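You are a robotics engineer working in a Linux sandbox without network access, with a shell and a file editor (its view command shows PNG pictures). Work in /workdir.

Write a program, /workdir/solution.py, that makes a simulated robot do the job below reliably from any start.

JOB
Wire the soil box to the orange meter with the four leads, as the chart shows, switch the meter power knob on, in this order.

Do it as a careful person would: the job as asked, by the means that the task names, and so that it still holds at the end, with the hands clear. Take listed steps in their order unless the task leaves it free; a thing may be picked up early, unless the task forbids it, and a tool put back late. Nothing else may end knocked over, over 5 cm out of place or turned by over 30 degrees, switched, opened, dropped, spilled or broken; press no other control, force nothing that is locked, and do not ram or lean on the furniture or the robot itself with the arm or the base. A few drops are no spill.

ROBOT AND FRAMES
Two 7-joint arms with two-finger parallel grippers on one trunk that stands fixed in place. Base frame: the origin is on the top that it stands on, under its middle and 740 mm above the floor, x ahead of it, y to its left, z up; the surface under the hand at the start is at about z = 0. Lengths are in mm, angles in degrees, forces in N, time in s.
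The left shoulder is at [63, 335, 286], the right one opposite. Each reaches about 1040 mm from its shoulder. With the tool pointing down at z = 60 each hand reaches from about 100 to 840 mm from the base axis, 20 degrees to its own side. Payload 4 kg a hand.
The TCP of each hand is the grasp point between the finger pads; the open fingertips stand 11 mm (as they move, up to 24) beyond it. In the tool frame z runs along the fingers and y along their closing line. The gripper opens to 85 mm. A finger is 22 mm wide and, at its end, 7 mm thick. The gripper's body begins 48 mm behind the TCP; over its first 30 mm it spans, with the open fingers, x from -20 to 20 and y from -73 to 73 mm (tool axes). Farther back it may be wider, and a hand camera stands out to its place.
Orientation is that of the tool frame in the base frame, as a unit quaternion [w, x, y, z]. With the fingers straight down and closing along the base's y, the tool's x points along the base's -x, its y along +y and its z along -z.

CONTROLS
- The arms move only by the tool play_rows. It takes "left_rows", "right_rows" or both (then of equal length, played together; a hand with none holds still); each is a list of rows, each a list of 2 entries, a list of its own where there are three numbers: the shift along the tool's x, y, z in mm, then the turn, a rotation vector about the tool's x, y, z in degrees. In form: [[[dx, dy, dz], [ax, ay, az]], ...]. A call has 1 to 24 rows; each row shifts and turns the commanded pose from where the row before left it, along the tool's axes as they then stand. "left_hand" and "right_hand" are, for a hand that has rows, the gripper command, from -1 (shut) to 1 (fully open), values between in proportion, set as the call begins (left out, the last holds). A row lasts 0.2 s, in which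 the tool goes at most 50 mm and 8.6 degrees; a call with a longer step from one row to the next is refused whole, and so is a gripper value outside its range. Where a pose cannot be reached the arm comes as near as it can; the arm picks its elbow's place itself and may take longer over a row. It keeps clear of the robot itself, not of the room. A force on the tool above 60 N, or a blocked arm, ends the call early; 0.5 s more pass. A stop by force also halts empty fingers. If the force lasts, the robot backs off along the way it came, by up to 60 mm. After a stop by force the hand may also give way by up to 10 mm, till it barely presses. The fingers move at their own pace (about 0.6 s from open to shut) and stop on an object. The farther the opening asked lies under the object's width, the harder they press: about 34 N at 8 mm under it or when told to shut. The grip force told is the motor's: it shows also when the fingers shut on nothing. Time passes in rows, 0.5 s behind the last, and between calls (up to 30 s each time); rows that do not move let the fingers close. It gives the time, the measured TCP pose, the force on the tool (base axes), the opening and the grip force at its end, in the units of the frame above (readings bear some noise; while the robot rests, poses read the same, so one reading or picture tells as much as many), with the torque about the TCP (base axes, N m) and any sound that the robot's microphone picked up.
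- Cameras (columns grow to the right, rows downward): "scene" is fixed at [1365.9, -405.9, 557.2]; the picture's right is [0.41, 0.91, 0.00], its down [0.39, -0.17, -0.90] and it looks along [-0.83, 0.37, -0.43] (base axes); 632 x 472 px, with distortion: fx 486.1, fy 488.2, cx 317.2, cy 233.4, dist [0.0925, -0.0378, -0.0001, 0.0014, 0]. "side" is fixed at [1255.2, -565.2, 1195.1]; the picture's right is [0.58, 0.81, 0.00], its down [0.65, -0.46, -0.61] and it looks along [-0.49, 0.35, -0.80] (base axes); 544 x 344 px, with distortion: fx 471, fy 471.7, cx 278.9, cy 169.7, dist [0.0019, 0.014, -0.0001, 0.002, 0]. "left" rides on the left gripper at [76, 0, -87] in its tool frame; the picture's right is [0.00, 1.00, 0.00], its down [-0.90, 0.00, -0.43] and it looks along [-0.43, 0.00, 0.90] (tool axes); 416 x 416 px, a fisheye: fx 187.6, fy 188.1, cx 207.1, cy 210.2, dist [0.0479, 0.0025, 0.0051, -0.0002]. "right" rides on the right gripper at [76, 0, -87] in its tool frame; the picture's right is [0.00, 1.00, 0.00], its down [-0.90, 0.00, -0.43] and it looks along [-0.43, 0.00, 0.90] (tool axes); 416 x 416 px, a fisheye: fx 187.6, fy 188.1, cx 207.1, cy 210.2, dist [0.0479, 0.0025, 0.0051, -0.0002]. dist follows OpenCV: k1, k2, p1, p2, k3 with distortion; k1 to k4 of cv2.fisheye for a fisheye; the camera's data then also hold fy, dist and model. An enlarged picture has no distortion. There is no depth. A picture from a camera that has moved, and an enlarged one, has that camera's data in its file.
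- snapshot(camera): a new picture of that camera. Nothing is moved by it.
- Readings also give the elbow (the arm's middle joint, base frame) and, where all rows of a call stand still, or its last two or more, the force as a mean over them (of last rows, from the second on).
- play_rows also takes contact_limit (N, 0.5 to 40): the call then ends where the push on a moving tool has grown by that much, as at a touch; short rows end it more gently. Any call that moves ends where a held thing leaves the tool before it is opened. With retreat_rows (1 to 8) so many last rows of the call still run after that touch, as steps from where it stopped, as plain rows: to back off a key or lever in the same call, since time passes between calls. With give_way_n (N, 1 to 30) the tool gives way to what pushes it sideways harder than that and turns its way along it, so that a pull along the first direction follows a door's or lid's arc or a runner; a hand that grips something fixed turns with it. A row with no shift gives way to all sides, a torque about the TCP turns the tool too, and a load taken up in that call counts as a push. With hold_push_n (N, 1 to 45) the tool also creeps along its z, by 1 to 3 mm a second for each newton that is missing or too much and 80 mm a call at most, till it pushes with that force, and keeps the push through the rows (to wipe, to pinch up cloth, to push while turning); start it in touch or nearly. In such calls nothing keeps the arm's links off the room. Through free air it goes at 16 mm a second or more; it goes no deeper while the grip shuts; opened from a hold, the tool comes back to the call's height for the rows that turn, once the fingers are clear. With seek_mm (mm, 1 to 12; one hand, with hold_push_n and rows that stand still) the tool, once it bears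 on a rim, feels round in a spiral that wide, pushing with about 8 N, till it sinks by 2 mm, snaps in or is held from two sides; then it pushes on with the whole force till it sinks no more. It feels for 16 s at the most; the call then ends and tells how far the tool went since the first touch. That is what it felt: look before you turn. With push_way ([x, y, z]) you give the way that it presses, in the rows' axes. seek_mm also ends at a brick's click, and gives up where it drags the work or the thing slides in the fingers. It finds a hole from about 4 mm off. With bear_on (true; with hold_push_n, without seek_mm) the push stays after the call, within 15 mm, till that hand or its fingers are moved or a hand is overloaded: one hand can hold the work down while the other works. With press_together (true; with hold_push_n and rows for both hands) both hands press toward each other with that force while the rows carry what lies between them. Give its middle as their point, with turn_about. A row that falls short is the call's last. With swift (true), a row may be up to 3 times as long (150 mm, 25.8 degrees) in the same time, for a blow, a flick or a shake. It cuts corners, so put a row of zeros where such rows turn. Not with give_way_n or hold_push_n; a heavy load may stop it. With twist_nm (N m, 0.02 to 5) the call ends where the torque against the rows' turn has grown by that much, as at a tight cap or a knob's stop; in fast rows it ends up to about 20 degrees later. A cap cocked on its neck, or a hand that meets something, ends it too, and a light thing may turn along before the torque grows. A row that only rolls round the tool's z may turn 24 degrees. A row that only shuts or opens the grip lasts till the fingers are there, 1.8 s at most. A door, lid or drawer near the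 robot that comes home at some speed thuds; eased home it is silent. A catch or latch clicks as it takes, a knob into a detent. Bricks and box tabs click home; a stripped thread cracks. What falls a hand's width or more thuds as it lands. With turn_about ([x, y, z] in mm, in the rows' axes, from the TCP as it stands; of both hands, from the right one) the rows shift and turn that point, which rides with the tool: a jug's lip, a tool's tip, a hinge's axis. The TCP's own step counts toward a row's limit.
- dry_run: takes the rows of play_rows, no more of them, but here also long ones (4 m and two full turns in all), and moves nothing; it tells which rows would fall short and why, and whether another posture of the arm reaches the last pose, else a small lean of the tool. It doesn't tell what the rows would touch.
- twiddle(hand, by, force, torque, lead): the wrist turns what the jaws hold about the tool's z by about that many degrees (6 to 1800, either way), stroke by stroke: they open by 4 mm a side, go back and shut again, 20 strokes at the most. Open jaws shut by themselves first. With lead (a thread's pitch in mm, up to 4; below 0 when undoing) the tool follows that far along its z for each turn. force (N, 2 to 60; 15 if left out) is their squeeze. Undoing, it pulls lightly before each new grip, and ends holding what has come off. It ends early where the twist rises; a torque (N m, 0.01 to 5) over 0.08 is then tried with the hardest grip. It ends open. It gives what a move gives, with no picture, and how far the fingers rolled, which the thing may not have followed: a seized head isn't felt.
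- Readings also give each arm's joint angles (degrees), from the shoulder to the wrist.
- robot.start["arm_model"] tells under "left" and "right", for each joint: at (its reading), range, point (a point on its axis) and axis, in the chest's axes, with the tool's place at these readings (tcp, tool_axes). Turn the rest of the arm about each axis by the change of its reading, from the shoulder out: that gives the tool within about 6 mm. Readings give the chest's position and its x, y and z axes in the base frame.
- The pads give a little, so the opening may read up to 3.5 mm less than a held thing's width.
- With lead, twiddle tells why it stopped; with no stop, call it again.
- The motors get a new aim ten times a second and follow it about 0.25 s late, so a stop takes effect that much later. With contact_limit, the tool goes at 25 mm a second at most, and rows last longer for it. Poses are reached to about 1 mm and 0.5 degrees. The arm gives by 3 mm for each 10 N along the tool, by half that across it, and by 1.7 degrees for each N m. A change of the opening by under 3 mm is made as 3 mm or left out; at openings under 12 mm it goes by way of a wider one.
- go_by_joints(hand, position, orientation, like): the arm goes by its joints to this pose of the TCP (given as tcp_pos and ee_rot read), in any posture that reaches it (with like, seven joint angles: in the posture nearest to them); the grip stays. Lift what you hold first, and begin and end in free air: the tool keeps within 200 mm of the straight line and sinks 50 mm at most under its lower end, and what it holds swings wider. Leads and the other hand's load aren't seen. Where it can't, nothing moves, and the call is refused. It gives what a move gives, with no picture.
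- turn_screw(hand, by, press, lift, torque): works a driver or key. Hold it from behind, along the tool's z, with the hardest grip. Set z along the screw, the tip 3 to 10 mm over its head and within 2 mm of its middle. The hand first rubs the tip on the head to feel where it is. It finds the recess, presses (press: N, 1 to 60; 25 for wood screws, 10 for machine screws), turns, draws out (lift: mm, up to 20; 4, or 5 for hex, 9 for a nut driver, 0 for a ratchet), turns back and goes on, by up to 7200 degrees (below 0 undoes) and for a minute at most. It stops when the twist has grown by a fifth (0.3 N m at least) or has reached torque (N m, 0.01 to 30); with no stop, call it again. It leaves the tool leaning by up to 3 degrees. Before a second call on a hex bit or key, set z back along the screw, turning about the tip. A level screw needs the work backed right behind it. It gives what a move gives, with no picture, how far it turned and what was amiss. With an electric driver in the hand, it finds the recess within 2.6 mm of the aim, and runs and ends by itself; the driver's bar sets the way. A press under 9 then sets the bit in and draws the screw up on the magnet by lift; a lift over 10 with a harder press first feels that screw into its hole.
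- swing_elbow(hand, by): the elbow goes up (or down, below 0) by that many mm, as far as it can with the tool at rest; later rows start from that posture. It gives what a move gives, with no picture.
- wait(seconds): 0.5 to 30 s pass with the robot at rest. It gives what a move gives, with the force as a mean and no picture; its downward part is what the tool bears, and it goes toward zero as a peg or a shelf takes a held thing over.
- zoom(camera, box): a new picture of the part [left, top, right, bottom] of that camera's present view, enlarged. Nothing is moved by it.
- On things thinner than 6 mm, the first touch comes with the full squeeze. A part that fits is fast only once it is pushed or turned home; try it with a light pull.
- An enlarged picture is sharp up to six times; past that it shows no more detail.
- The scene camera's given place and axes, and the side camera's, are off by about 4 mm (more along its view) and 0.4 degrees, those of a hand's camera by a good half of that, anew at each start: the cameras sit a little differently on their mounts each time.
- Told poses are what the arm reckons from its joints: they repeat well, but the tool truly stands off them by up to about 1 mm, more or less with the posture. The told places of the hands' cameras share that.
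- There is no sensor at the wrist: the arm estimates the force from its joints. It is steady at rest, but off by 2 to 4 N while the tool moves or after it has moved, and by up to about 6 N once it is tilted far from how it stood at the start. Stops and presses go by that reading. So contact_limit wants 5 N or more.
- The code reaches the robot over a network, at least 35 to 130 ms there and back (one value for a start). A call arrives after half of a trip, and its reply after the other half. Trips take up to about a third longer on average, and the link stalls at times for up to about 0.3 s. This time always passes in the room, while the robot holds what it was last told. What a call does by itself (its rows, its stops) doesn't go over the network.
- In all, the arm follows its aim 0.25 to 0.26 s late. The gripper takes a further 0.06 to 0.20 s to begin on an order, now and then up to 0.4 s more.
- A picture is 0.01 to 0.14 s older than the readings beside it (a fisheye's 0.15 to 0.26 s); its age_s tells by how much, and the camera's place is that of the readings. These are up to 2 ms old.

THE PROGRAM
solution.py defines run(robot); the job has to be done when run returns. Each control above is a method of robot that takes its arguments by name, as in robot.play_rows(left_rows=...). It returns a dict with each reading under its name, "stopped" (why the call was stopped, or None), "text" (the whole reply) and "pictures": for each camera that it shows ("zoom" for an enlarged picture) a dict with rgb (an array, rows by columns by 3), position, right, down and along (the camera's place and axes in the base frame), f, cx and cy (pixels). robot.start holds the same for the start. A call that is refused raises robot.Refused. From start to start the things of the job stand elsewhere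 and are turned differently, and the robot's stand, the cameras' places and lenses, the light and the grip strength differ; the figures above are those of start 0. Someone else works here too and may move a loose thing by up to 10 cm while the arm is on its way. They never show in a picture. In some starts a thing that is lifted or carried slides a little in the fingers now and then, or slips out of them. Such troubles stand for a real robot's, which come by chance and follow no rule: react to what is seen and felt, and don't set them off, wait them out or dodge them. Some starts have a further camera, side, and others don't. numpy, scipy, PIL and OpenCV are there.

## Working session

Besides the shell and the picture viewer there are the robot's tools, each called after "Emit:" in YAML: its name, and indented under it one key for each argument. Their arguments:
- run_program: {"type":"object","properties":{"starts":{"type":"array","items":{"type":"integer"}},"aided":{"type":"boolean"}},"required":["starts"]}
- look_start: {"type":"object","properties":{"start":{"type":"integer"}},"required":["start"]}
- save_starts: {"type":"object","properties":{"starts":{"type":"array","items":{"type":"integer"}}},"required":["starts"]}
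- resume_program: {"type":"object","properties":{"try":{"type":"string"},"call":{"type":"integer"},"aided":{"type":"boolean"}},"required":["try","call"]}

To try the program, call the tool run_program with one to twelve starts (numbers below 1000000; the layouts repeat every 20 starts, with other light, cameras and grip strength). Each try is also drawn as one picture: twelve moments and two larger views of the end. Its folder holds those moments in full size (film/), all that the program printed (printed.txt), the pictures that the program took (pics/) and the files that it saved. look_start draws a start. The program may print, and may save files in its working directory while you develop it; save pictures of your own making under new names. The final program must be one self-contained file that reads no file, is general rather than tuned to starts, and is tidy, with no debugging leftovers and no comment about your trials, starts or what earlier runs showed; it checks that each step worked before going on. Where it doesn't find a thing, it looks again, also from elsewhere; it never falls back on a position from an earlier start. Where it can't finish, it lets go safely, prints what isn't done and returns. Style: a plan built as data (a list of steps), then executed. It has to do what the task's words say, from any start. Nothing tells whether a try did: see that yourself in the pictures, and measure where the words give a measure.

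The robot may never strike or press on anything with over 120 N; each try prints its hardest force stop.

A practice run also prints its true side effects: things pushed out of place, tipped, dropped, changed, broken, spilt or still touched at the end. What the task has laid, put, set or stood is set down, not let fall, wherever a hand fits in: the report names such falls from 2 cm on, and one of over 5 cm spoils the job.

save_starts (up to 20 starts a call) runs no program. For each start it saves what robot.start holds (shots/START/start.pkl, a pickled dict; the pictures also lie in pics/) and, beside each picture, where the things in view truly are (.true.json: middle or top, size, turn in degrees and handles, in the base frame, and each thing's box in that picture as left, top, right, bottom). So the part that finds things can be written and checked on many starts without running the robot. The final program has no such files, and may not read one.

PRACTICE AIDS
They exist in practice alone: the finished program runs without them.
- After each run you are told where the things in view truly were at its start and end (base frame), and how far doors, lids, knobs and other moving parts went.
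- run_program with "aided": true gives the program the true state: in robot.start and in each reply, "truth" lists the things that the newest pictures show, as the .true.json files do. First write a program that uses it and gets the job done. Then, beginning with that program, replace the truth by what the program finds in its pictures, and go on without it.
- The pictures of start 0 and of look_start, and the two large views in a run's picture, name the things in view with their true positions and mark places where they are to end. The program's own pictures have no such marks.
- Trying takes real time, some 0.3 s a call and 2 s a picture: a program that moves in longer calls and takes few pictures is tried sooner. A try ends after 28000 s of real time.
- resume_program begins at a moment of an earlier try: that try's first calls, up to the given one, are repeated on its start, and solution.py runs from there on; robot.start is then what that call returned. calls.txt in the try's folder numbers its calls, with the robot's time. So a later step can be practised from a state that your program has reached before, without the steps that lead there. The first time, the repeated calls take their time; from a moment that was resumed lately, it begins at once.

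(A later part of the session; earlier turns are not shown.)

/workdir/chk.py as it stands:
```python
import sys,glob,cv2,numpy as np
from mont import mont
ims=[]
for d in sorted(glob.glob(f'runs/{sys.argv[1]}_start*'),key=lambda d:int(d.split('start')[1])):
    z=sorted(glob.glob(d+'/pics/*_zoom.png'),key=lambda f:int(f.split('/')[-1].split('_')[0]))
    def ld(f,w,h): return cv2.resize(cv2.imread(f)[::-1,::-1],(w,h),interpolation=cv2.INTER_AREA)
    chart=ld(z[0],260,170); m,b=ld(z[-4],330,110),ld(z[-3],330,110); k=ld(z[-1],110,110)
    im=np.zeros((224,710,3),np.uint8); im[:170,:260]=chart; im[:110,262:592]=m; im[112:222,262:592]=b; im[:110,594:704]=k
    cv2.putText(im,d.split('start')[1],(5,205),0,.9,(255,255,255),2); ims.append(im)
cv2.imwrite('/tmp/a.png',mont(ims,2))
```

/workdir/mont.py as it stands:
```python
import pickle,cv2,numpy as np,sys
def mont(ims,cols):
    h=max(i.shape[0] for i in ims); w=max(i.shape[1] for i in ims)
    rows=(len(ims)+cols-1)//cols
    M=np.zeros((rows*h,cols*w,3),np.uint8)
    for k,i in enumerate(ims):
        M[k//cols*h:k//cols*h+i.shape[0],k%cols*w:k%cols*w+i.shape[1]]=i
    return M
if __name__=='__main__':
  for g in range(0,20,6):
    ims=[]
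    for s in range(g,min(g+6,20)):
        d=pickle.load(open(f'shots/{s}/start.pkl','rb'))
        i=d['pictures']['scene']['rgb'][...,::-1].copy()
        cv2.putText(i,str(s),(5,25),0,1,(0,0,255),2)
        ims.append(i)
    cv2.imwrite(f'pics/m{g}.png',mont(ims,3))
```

View /tmp/a.png

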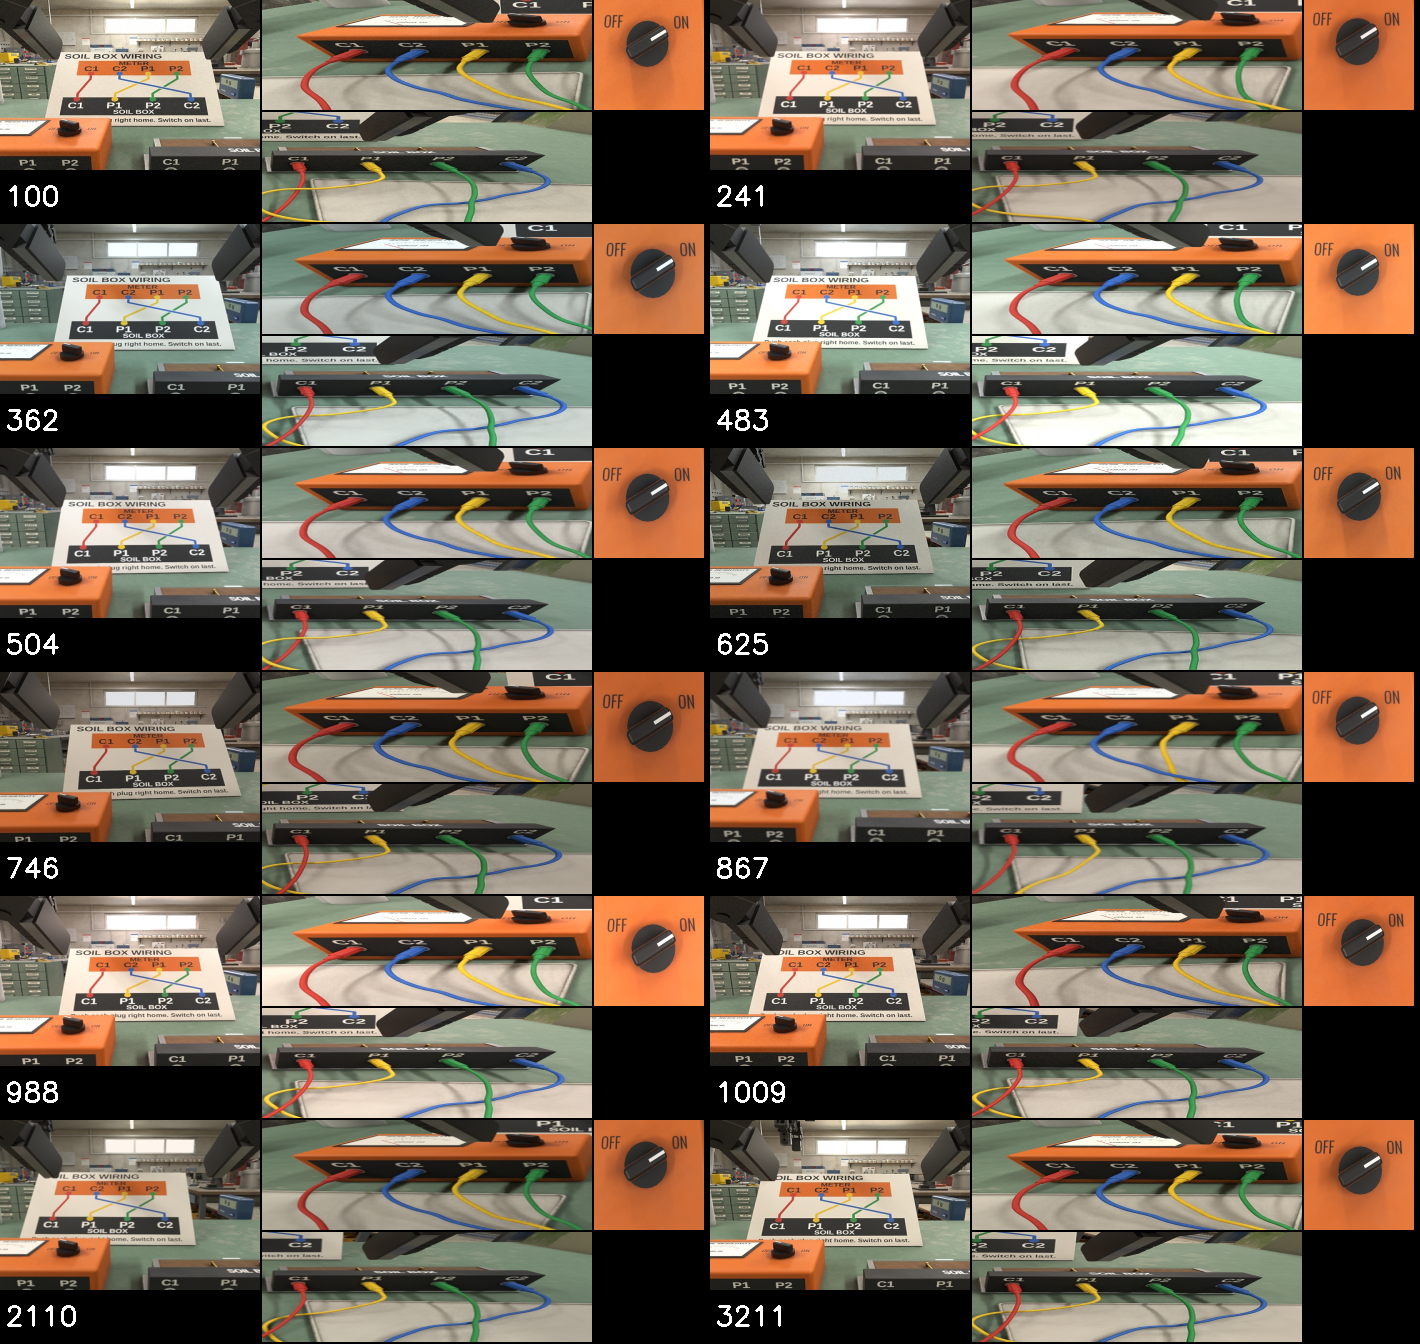

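Emit:
run_program:
  starts: [4012,5133,6254,7375,18496,29517,130638,741759]

```text
start 4012: the program ran to its end; ended at 516 s after 461 calls; force stops 0; side effects: none; picture: runs/022_start4012/film.png
truly, at the start (base frame, mm): red lead middle [300.0, -203.0, 6.0]; red plug middle [461.0, -231.0, 10.0], turned -93.0 degrees; red plug middle [464.0, -192.0, 10.0], turned -93.0 degrees; yellow lead middle [815.0, -207.0, 6.0]; yellow plug middle [651.0, -219.0, 10.0], turned 87.0 degrees; yellow plug middle [653.0, -179.0, 10.0], turned 87.0 degrees; green lead middle [295.0, -282.0, 6.0]; green plug middle [457.0, -311.0, 10.0], turned -93.0 degrees; green plug middle [459.0, -271.0, 10.0], turned -93.0 degrees; blue lead middle [810.0, -287.0, 6.0]; blue plug middle [647.0, -299.0, 10.0], turned 87.0 degrees; blue plug middle [649.0, -259.0, 10.0], turned 87.0 degrees; meter power knob middle [470.0, -78.0, 97.0], turned to 0.0 degrees (shut 0.0, open 120.0); wiring chart middle [561.0, 204.0, 133.0], turned 2.0 degrees; resistivity meter middle [410.0, -65.0, 44.0], turned 0.0 degrees; left lead tray middle [327.0, -244.0, 4.0], turned -3.0 degrees
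truly, at the end (base frame, mm): red lead middle [479.0, -285.0, 16.0]; red plug middle [606.0, -141.0, 40.0], turned 0.0 degrees; red plug middle [335.0, -142.0, 40.0], turned 0.0 degrees; yellow lead middle [571.0, -244.0, 19.0]; yellow plug middle [435.0, -143.0, 40.0], turned 0.0 degrees; yellow plug middle [676.0, -140.0, 40.0], turned 0.0 degrees; green lead middle [615.0, -288.0, 16.0]; green plug middle [746.0, -141.0, 40.0], turned 0.0 degrees; green plug middle [485.0, -143.0, 40.0], turned 0.0 degrees; blue lead middle [599.0, -247.0, 21.0]; blue plug middle [385.0, -142.0, 40.0], turned 1.0 degrees; blue plug middle [816.0, -141.0, 40.0], turned -1.0 degrees; meter power knob middle [470.0, -78.0, 97.0], turned to 120.0 degrees (shut 0.0, open 120.0); soil box middle [711.0, -86.0, 35.0], turned 0.0 degrees; resistivity meter middle [410.0, -65.0, 44.0], turned 0.0 degrees; right lead tray middle [783.0, -245.0, 4.0], turned -3.0 degrees
truly, parts that move: meter power knob turns from 0 (shut) to 120 (open) degrees: 0 at the start, 0 to 120 on the way, 120 at the end
Done: get ready
Done: read the chart
Done: calibrate the hand camera
Done: plug the red lead into the meter
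Done: plug the yellow lead into the soil box
Done: plug the red lead into the soil box
Done: plug the blue lead into the soil box
Done: plug the green lead into the meter
Done: plug the blue lead into the meter
Done: plug the green lead into the soil box
Done: plug the yellow lead into the meter
Done: check the wiring
Done: switch the meter on
Done: take the hands away

start 5133: the program ran to its end; ended at 547 s after 482 calls; force stops 0; side effects: none; picture: runs/022_start5133/film.png
truly, at the start (base frame, mm): red lead middle [317.0, -199.0, 6.0]; red plug middle [478.0, -227.0, 10.0], turned -93.0 degrees; red plug middle [480.0, -187.0, 10.0], turned -93.0 degrees; yellow lead middle [820.0, -203.0, 6.0]; yellow plug middle [658.0, -228.0, 10.0], turned 92.0 degrees; yellow plug middle [657.0, -188.0, 10.0], turned 92.0 degrees; green lead middle [312.0, -279.0, 6.0]; green plug middle [474.0, -307.0, 10.0], turned -93.0 degrees; green plug middle [476.0, -267.0, 10.0], turned -93.0 degrees; blue lead middle [822.0, -282.0, 6.0]; blue plug middle [660.0, -308.0, 10.0], turned 92.0 degrees; blue plug middle [659.0, -267.0, 10.0], turned 92.0 degrees; meter power knob middle [470.0, -78.0, 97.0], turned to 0.0 degrees (shut 0.0, open 120.0); resistivity meter middle [410.0, -65.0, 44.0], turned 0.0 degrees; wiring chart middle [583.0, 206.0, 133.0], turned -1.0 degrees; left lead tray middle [344.0, -241.0, 4.0], turned -3.0 degrees
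truly, at the end (base frame, mm): red lead middle [480.0, -285.0, 16.0]; red plug middle [607.0, -141.0, 40.0], turned 0.0 degrees; red plug middle [335.0, -142.0, 40.0], turned 0.0 degrees; yellow lead middle [567.0, -257.0, 20.0]; yellow plug middle [435.0, -142.0, 40.0], turned 0.0 degrees; yellow plug middle [677.0, -141.0, 40.0], turned 0.0 degrees; green lead middle [619.0, -288.0, 16.0]; green plug middle [747.0, -141.0, 40.0], turned -1.0 degrees; green plug middle [485.0, -142.0, 40.0], turned 0.0 degrees; blue lead middle [597.0, -250.0, 21.0]; blue plug middle [385.0, -142.0, 40.0], turned 0.0 degrees; blue plug middle [817.0, -142.0, 40.0], turned -1.0 degrees; meter power knob middle [470.0, -78.0, 97.0], turned to 120.0 degrees (shut 0.0, open 120.0); soil box middle [712.0, -86.0, 35.0], turned 0.0 degrees; resistivity meter middle [410.0, -65.0, 44.0], turned 0.0 degrees; left lead tray middle [344.0, -242.0, 4.0], turned -3.0 degrees
truly, parts that move: meter power knob turns from 0 (shut) to 120 (open) degrees: 0 at the start, 0 to 120 on the way, 120 at the end
Done: get ready
Done: read the chart
Done: calibrate the hand camera
Done: plug the red lead into the meter
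Done: plug the yellow lead into the soil box
Done: plug the red lead into the soil box
Done: plug the blue lead into the soil box
Done: plug the green lead into the meter
Done: plug the blue lead into the meter
Done: plug the green lead into the soil box
Done: plug the yellow lead into the meter
Done: check the wiring
Done: switch the meter on
Done: take the hands away

start 6254: the program ran to its end; ended at 531 s after 481 calls; force stops 0; side effects: none; picture: runs/022_start6254/film.png
truly, at the start (base frame, mm): red lead middle [295.0, -199.0, 6.0]; red plug middle [457.0, -225.0, 10.0], turned -92.0 degrees; red plug middle [459.0, -185.0, 10.0], turned -92.0 degrees; yellow lead middle [819.0, -200.0, 6.0]; yellow plug middle [656.0, -221.0, 10.0], turned 90.0 degrees; yellow plug middle [656.0, -181.0, 10.0], turned 90.0 degrees; green lead middle [292.0, -279.0, 6.0]; green plug middle [454.0, -305.0, 10.0], turned -92.0 degrees; green plug middle [456.0, -265.0, 10.0], turned -92.0 degrees; blue lead middle [819.0, -280.0, 6.0]; blue plug middle [657.0, -301.0, 10.0], turned 90.0 degrees; blue plug middle [656.0, -261.0, 10.0], turned 90.0 degrees; meter power knob middle [470.0, -78.0, 97.0], turned to 0.0 degrees (shut 0.0, open 120.0); resistivity meter middle [410.0, -65.0, 44.0], turned 0.0 degrees; left lead tray middle [323.0, -240.0, 4.0], turned -2.0 degrees; wiring chart middle [563.0, 209.0, 133.0], turned 0.0 degrees
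truly, at the end (base frame, mm): red lead middle [479.0, -285.0, 16.0]; red plug middle [606.0, -140.0, 40.0], turned 0.0 degrees; red plug middle [335.0, -142.0, 40.0], turned 0.0 degrees; yellow lead middle [570.0, -248.0, 22.0]; yellow plug middle [435.0, -142.0, 40.0], turned 0.0 degrees; yellow plug middle [676.0, -141.0, 40.0], turned 0.0 degrees; green lead middle [615.0, -288.0, 16.0]; green plug middle [746.0, -141.0, 40.0], turned -1.0 degrees; green plug middle [485.0, -142.0, 40.0], turned 0.0 degrees; blue lead middle [599.0, -247.0, 21.0]; blue plug middle [385.0, -142.0, 40.0], turned 1.0 degrees; blue plug middle [816.0, -141.0, 40.0], turned -1.0 degrees; meter power knob middle [470.0, -78.0, 97.0], turned to 120.0 degrees (shut 0.0, open 120.0); soil box middle [711.0, -86.0, 35.0], turned 0.0 degrees; resistivity meter middle [410.0, -65.0, 44.0], turned 0.0 degrees; right lead tray middle [789.0, -241.0, 4.0], turned 0.0 degrees
truly, parts that move: meter power knob turns from 0 (shut) to 120 (open) degrees: 0 at the start, 0 to 120 on the way, 120 at the end
Done: get ready
Done: read the chart
Done: calibrate the hand camera
Done: plug the red lead into the meter
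Done: plug the yellow lead into the soil box
Done: plug the red lead into the soil box
Done: plug the blue lead into the soil box
Done: plug the green lead into the meter
Done: plug the blue lead into the meter
Done: plug the green lead into the soil box
Done: plug the yellow lead into the meter
Done: check the wiring
Done: switch the meter on
Done: take the hands away

start 7375: the program ran to its end; ended at 556 s after 478 calls; force stops 0; side effects: none; picture: runs/022_start7375/film.png
truly, at the start (base frame, mm): red lead middle [310.0, -223.0, 6.0]; red plug middle [473.0, -237.0, 10.0], turned -88.0 degrees; red plug middle [472.0, -197.0, 10.0], turned -88.0 degrees; yellow lead middle [814.0, -214.0, 6.0]; yellow plug middle [651.0, -235.0, 10.0], turned 90.0 degrees; yellow plug middle [651.0, -195.0, 10.0], turned 90.0 degrees; green lead middle [313.0, -303.0, 6.0]; green plug middle [476.0, -317.0, 10.0], turned -88.0 degrees; green plug middle [475.0, -277.0, 10.0], turned -88.0 degrees; blue lead middle [814.0, -294.0, 6.0]; blue plug middle [652.0, -315.0, 10.0], turned 90.0 degrees; blue plug middle [651.0, -275.0, 10.0], turned 90.0 degrees; meter power knob middle [470.0, -78.0, 97.0], turned to 0.0 degrees (shut 0.0, open 120.0); resistivity meter middle [410.0, -65.0, 44.0], turned 0.0 degrees; wiring chart middle [560.0, 200.0, 133.0], turned 0.0 degrees; left lead tray middle [341.0, -262.0, 4.0], turned 2.0 degrees
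truly, at the end (base frame, mm): red lead middle [478.0, -287.0, 17.0]; red plug middle [606.0, -140.0, 40.0], turned 0.0 degrees; red plug middle [335.0, -143.0, 40.0], turned 0.0 degrees; yellow lead middle [554.0, -285.0, 17.0]; yellow plug middle [435.0, -143.0, 40.0], turned 0.0 degrees; yellow plug middle [676.0, -141.0, 40.0], turned 0.0 degrees; green lead middle [617.0, -289.0, 17.0]; green plug middle [746.0, -141.0, 40.0], turned 0.0 degrees; green plug middle [485.0, -142.0, 40.0], turned 0.0 degrees; blue lead middle [599.0, -249.0, 21.0]; blue plug middle [385.0, -142.0, 40.0], turned 1.0 degrees; blue plug middle [816.0, -141.0, 40.0], turned -1.0 degrees; meter power knob middle [470.0, -78.0, 97.0], turned to 120.0 degrees (shut 0.0, open 120.0); resistivity meter middle [410.0, -65.0, 44.0], turned 0.0 degrees; soil box middle [711.0, -86.0, 35.0], turned 0.0 degrees; left lead tray middle [341.0, -263.0, 4.0], turned 2.0 degrees
truly, parts that move: meter power knob turns from 0 (shut) to 120 (open) degrees: 0 at the start, 0 to 120 on the way, 120 at the end
Done: get ready
Done: read the chart
Done: calibrate the hand camera
Done: plug the red lead into the meter
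Done: plug the yellow lead into the soil box
Done: plug the red lead into the soil box
Done: plug the blue lead into the soil box
Done: plug the green lead into the meter
Done: plug the blue lead into the meter
Done: plug the green lead into the soil box
Done: plug the yellow lead into the meter
Done: check the wiring
Done: switch the meter on
Done: take the hands away

start 18496: the program ran to its end; ended at 509 s after 468 calls; force stops 0; side effects: none; picture: runs/022_start18496/film.png
truly, at the start (base frame, mm): red lead middle [295.0, -193.0, 6.0]; red plug middle [458.0, -211.0, 10.0], turned -89.0 degrees; red plug middle [457.0, -171.0, 10.0], turned -90.0 degrees; yellow lead middle [813.0, -208.0, 6.0]; yellow plug middle [650.0, -226.0, 10.0], turned 89.0 degrees; yellow plug middle [651.0, -186.0, 10.0], turned 89.0 degrees; green lead middle [295.0, -273.0, 6.0]; green plug middle [458.0, -291.0, 10.0], turned -89.0 degrees; green plug middle [458.0, -251.0, 10.0], turned -90.0 degrees; blue lead middle [812.0, -288.0, 6.0]; blue plug middle [649.0, -306.0, 10.0], turned 89.0 degrees; blue plug middle [650.0, -266.0, 10.0], turned 89.0 degrees; meter power knob middle [470.0, -78.0, 97.0], turned to 0.0 degrees (shut 0.0, open 120.0); resistivity meter middle [410.0, -65.0, 44.0], turned 0.0 degrees; wiring chart middle [571.0, 207.0, 133.0], turned -4.0 degrees; left lead tray middle [325.0, -233.0, 4.0], turned 0.0 degrees
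truly, at the end (base frame, mm): red lead middle [473.0, -285.0, 15.0]; red plug middle [605.0, -141.0, 40.0], turned 0.0 degrees; red plug middle [335.0, -142.0, 40.0], turned 0.0 degrees; yellow lead middle [570.0, -251.0, 21.0]; yellow plug middle [435.0, -142.0, 40.0], turned 1.0 degrees; yellow plug middle [675.0, -140.0, 40.0], turned 0.0 degrees; green lead middle [618.0, -287.0, 16.0]; green plug middle [745.0, -140.0, 40.0], turned 0.0 degrees; green plug middle [485.0, -142.0, 40.0], turned 0.0 degrees; blue lead middle [599.0, -247.0, 20.0]; blue plug middle [385.0, -142.0, 40.0], turned 1.0 degrees; blue plug middle [815.0, -141.0, 40.0], turned -1.0 degrees; meter power knob middle [470.0, -78.0, 97.0], turned to 120.0 degrees (shut 0.0, open 120.0); soil box middle [710.0, -85.0, 35.0], turned 0.0 degrees; resistivity meter middle [410.0, -65.0, 44.0], turned 0.0 degrees; right lead tray middle [783.0, -247.0, 4.0], turned -1.0 degrees
truly, parts that move: meter power knob turns from 0 (shut) to 120 (open) degrees: 0 at the start, 0 to 120 on the way, 120 at the end
Done: get ready
Done: read the chart
Done: calibrate the hand camera
Done: plug the red lead into the meter
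Done: plug the yellow lead into the soil box
Done: plug the red lead into the soil box
Done: plug the blue lead into the soil box
Done: plug the green lead into the meter
Done: plug the blue lead into the meter
Done: plug the green lead into the soil box
Done: plug the yellow lead into the meter
Done: check the wiring
Done: switch the meter on
Done: take the hands away

start 29517: the program ran to its end; ended at 512 s after 471 calls; force stops 0; side effects: none; picture: runs/022_start29517/film.png
truly, at the start (base frame, mm): red lead middle [294.0, -217.0, 6.0]; red plug middle [456.0, -239.0, 10.0], turned -91.0 degrees; red plug middle [457.0, -199.0, 10.0], turned -91.0 degrees; yellow lead middle [816.0, -205.0, 6.0]; yellow plug middle [652.0, -217.0, 10.0], turned 87.0 degrees; yellow plug middle [654.0, -177.0, 10.0], turned 87.0 degrees; green lead middle [293.0, -296.0, 6.0]; green plug middle [455.0, -319.0, 10.0], turned -91.0 degrees; green plug middle [456.0, -279.0, 10.0], turned -91.0 degrees; blue lead middle [812.0, -284.0, 6.0]; blue plug middle [648.0, -297.0, 10.0], turned 87.0 degrees; blue plug middle [650.0, -257.0, 10.0], turned 87.0 degrees; meter power knob middle [470.0, -78.0, 97.0], turned to 0.0 degrees (shut 0.0, open 120.0); resistivity meter middle [410.0, -65.0, 44.0], turned 0.0 degrees; left lead tray middle [323.0, -257.0, 4.0], turned -1.0 degrees; wiring chart middle [564.0, 197.0, 133.0], turned 0.0 degrees
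truly, at the end (base frame, mm): red lead middle [474.0, -286.0, 16.0]; red plug middle [606.0, -140.0, 40.0], turned 0.0 degrees; red plug middle [335.0, -143.0, 40.0], turned 0.0 degrees; yellow lead middle [571.0, -244.0, 19.0]; yellow plug middle [435.0, -142.0, 40.0], turned 0.0 degrees; yellow plug middle [676.0, -141.0, 40.0], turned 0.0 degrees; green lead middle [614.0, -288.0, 16.0]; green plug middle [746.0, -141.0, 40.0], turned 0.0 degrees; green plug middle [485.0, -143.0, 40.0], turned 0.0 degrees; blue lead middle [599.0, -247.0, 21.0]; blue plug middle [385.0, -143.0, 40.0], turned 1.0 degrees; blue plug middle [816.0, -141.0, 40.0], turned -1.0 degrees; meter power knob middle [470.0, -78.0, 97.0], turned to 120.0 degrees (shut 0.0, open 120.0); soil box middle [711.0, -86.0, 35.0], turned 0.0 degrees; resistivity meter middle [410.0, -65.0, 44.0], turned 0.0 degrees; right lead tray middle [784.0, -243.0, 4.0], turned -3.0 degrees
truly, parts that move: meter power knob turns from 0 (shut) to 120 (open) degrees: 0 at the start, 0 to 120 on the way, 120 at the end
Done: get ready
Done: read the chart
Done: calibrate the hand camera
Done: plug the red lead into the meter
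Done: plug the yellow lead into the soil box
Done: plug the red lead into the soil box
Done: plug the blue lead into the soil box
Done: plug the green lead into the meter
Done: plug the blue lead into the meter
Done: plug the green lead into the soil box
Done: plug the yellow lead into the meter
Done: check the wiring
Done: switch the meter on
Done: take the hands away

start 130638: the program ran to its end; ended at 541 s after 470 calls; force stops 0; side effects: none; picture: runs/022_start130638/film.png
truly, at the start (base frame, mm): red lead middle [297.0, -197.0, 6.0]; red plug middle [459.0, -216.0, 10.0], turned -90.0 degrees; red plug middle [459.0, -176.0, 10.0], turned -90.0 degrees; yellow lead middle [817.0, -195.0, 6.0]; yellow plug middle [655.0, -219.0, 10.0], turned 91.0 degrees; yellow plug middle [654.0, -179.0, 10.0], turned 91.0 degrees; green lead middle [297.0, -276.0, 6.0]; green plug middle [460.0, -296.0, 10.0], turned -90.0 degrees; green plug middle [460.0, -256.0, 10.0], turned -90.0 degrees; blue lead middle [819.0, -275.0, 6.0]; blue plug middle [656.0, -299.0, 10.0], turned 91.0 degrees; blue plug middle [656.0, -259.0, 10.0], turned 91.0 degrees; meter power knob middle [470.0, -78.0, 97.0], turned to 0.0 degrees (shut 0.0, open 120.0); wiring chart middle [555.0, 200.0, 133.0], turned -2.0 degrees; resistivity meter middle [410.0, -65.0, 44.0], turned 0.0 degrees
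truly, at the end (base frame, mm): red lead middle [474.0, -286.0, 15.0]; red plug middle [605.0, -140.0, 40.0], turned 0.0 degrees; red plug middle [335.0, -143.0, 40.0], turned 0.0 degrees; yellow lead middle [571.0, -247.0, 22.0]; yellow plug middle [435.0, -143.0, 40.0], turned 0.0 degrees; yellow plug middle [675.0, -140.0, 40.0], turned 0.0 degrees; green lead middle [611.0, -289.0, 16.0]; green plug middle [745.0, -140.0, 40.0], turned 0.0 degrees; green plug middle [485.0, -143.0, 40.0], turned 0.0 degrees; blue lead middle [599.0, -246.0, 21.0]; blue plug middle [385.0, -142.0, 40.0], turned 0.0 degrees; blue plug middle [815.0, -141.0, 40.0], turned -1.0 degrees; meter power knob middle [470.0, -78.0, 97.0], turned to 120.0 degrees (shut 0.0, open 120.0); soil box middle [710.0, -85.0, 35.0], turned 0.0 degrees; resistivity meter middle [410.0, -65.0, 44.0], turned 0.0 degrees; right lead tray middle [788.0, -236.0, 4.0], turned 1.0 degrees
truly, parts that move: meter power knob turns from 0 (shut) to 120 (open) degrees: 0 at the start, 0 to 120 on the way, 120 at the end
Done: get ready
Done: read the chart
Done: calibrate the hand camera
Done: plug the red lead into the meter
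Done: plug the yellow lead into the soil box
Done: plug the red lead into the soil box
Done: plug the blue lead into the soil box
Done: plug the green lead into the meter
Done: plug the blue lead into the meter
Done: plug the green lead into the soil box
Done: plug the yellow lead into the meter
Done: check the wiring
Done: switch the meter on
Done: take the hands away

start 741759: the program ran to its end; ended at 545 s after 472 calls; force stops 0; side effects: none; picture: runs/022_start741759/film.png
truly, at the start (base frame, mm): red lead middle [314.0, -219.0, 6.0]; red plug middle [477.0, -236.0, 10.0], turned -89.0 degrees; red plug middle [476.0, -196.0, 10.0], turned -89.0 degrees; yellow lead middle [826.0, -191.0, 6.0]; yellow plug middle [663.0, -212.0, 10.0], turned 90.0 degrees; yellow plug middle [663.0, -172.0, 10.0], turned 90.0 degrees; green lead middle [315.0, -298.0, 6.0]; green plug middle [478.0, -316.0, 10.0], turned -89.0 degrees; green plug middle [477.0, -276.0, 10.0], turned -89.0 degrees; blue lead middle [826.0, -271.0, 6.0]; blue plug middle [664.0, -292.0, 10.0], turned 90.0 degrees; blue plug middle [664.0, -252.0, 10.0], turned 90.0 degrees; meter power knob middle [470.0, -78.0, 97.0], turned to 0.0 degrees (shut 0.0, open 120.0); wiring chart middle [501.0, 209.0, 133.0], turned 3.0 degrees; resistivity meter middle [410.0, -65.0, 44.0], turned 0.0 degrees; left lead tray middle [344.0, -258.0, 4.0], turned 1.0 degrees
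truly, at the end (base frame, mm): red lead middle [482.0, -286.0, 16.0]; red plug middle [605.0, -141.0, 40.0], turned 0.0 degrees; red plug middle [336.0, -143.0, 40.0], turned 1.0 degrees; yellow lead middle [573.0, -244.0, 22.0]; yellow plug middle [436.0, -144.0, 40.0], turned 1.0 degrees; yellow plug middle [675.0, -140.0, 40.0], turned 0.0 degrees; green lead middle [615.0, -288.0, 16.0]; green plug middle [745.0, -140.0, 40.0], turned 0.0 degrees; green plug middle [486.0, -142.0, 40.0], turned 0.0 degrees; blue lead middle [599.0, -248.0, 21.0]; blue plug middle [386.0, -143.0, 40.0], turned 1.0 degrees; blue plug middle [815.0, -142.0, 40.0], turned -1.0 degrees; meter power knob middle [470.0, -78.0, 97.0], turned to 120.0 degrees (shut 0.0, open 120.0); soil box middle [710.0, -86.0, 35.0], turned 0.0 degrees; resistivity meter middle [410.0, -65.0, 44.0], turned 0.0 degrees; left lead tray middle [344.0, -258.0, 4.0], turned 1.0 degrees
truly, parts that move: meter power knob turns from 0 (shut) to 120 (open) degrees: 0 at the start, 0 to 120 on the way, 120 at the end
Done: get ready
Done: read the chart
Done: calibrate the hand camera
Done: plug the red lead into the meter
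Done: plug the yellow lead into the soil box
Done: plug the red lead into the soil box
Done: plug the blue lead into the soil box
Done: plug the green lead into the meter
Done: plug the blue lead into the meter
Done: plug the green lead into the soil box
Done: plug the yellow lead into the meter
Done: check the wiring
Done: switch the meter on
Done: take the hands away
```

```bash
cd /workdir && python3 chk.py 022 && md5sum solution.py final_a.py runs/022_start4012/solution.py && grep -c "Trying again" runs/02[12]_start*/printed.txt | awk -F: '{s+=$2} END{print "retries:",s}' && grep -nE "truth|pickle|open\(|DEBUG" solution.py
```

```text
a378abb68dd15fe1f100eee9fcf00533  solution.py
a378abb68dd15fe1f100eee9fcf00533  final_a.py
a378abb68dd15fe1f100eee9fcf00533  runs/022_start4012/solution.py
retries: 0
```

View /tmp/a.png

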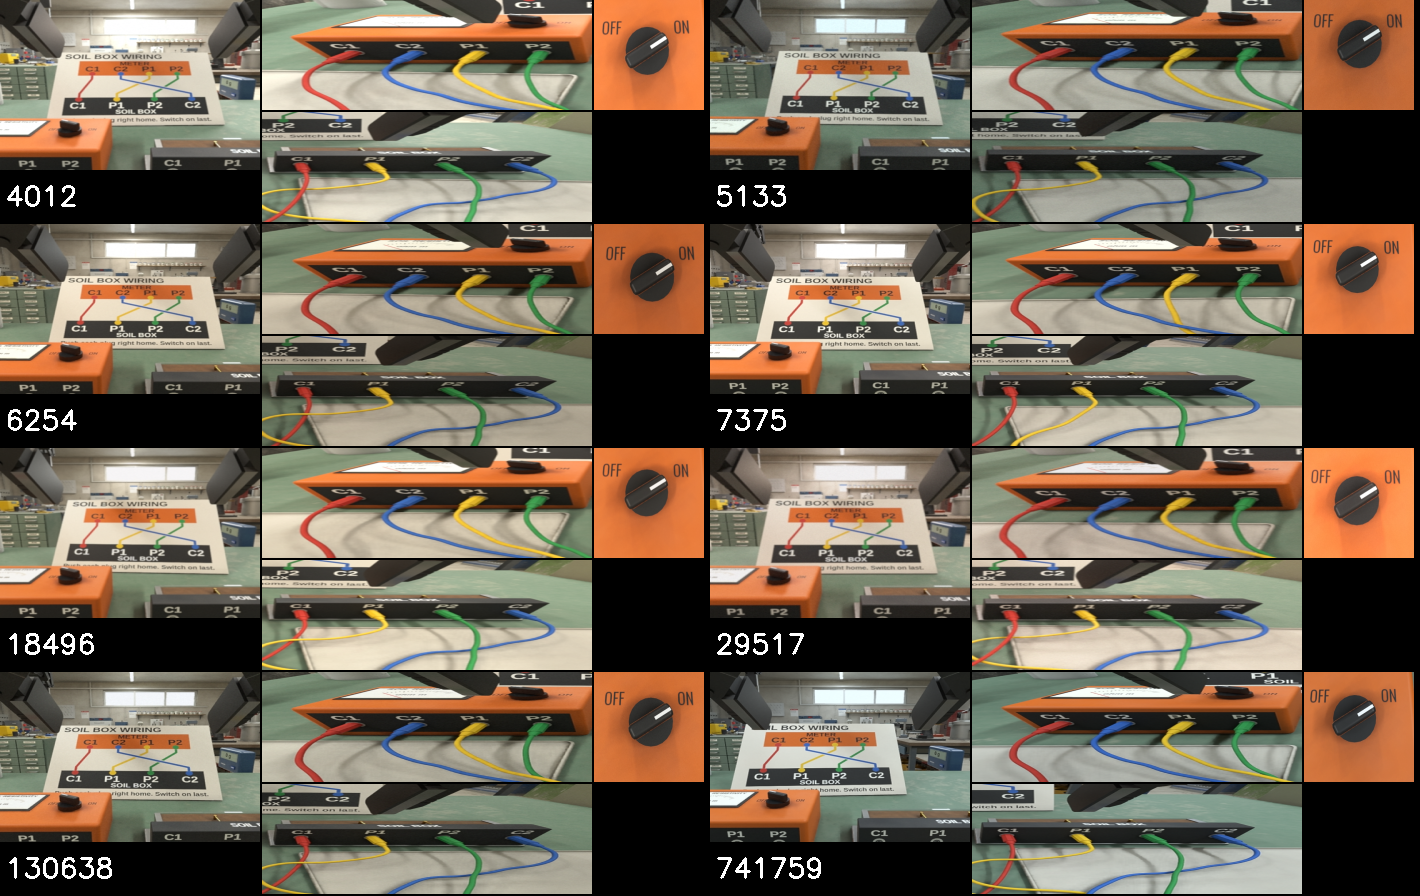

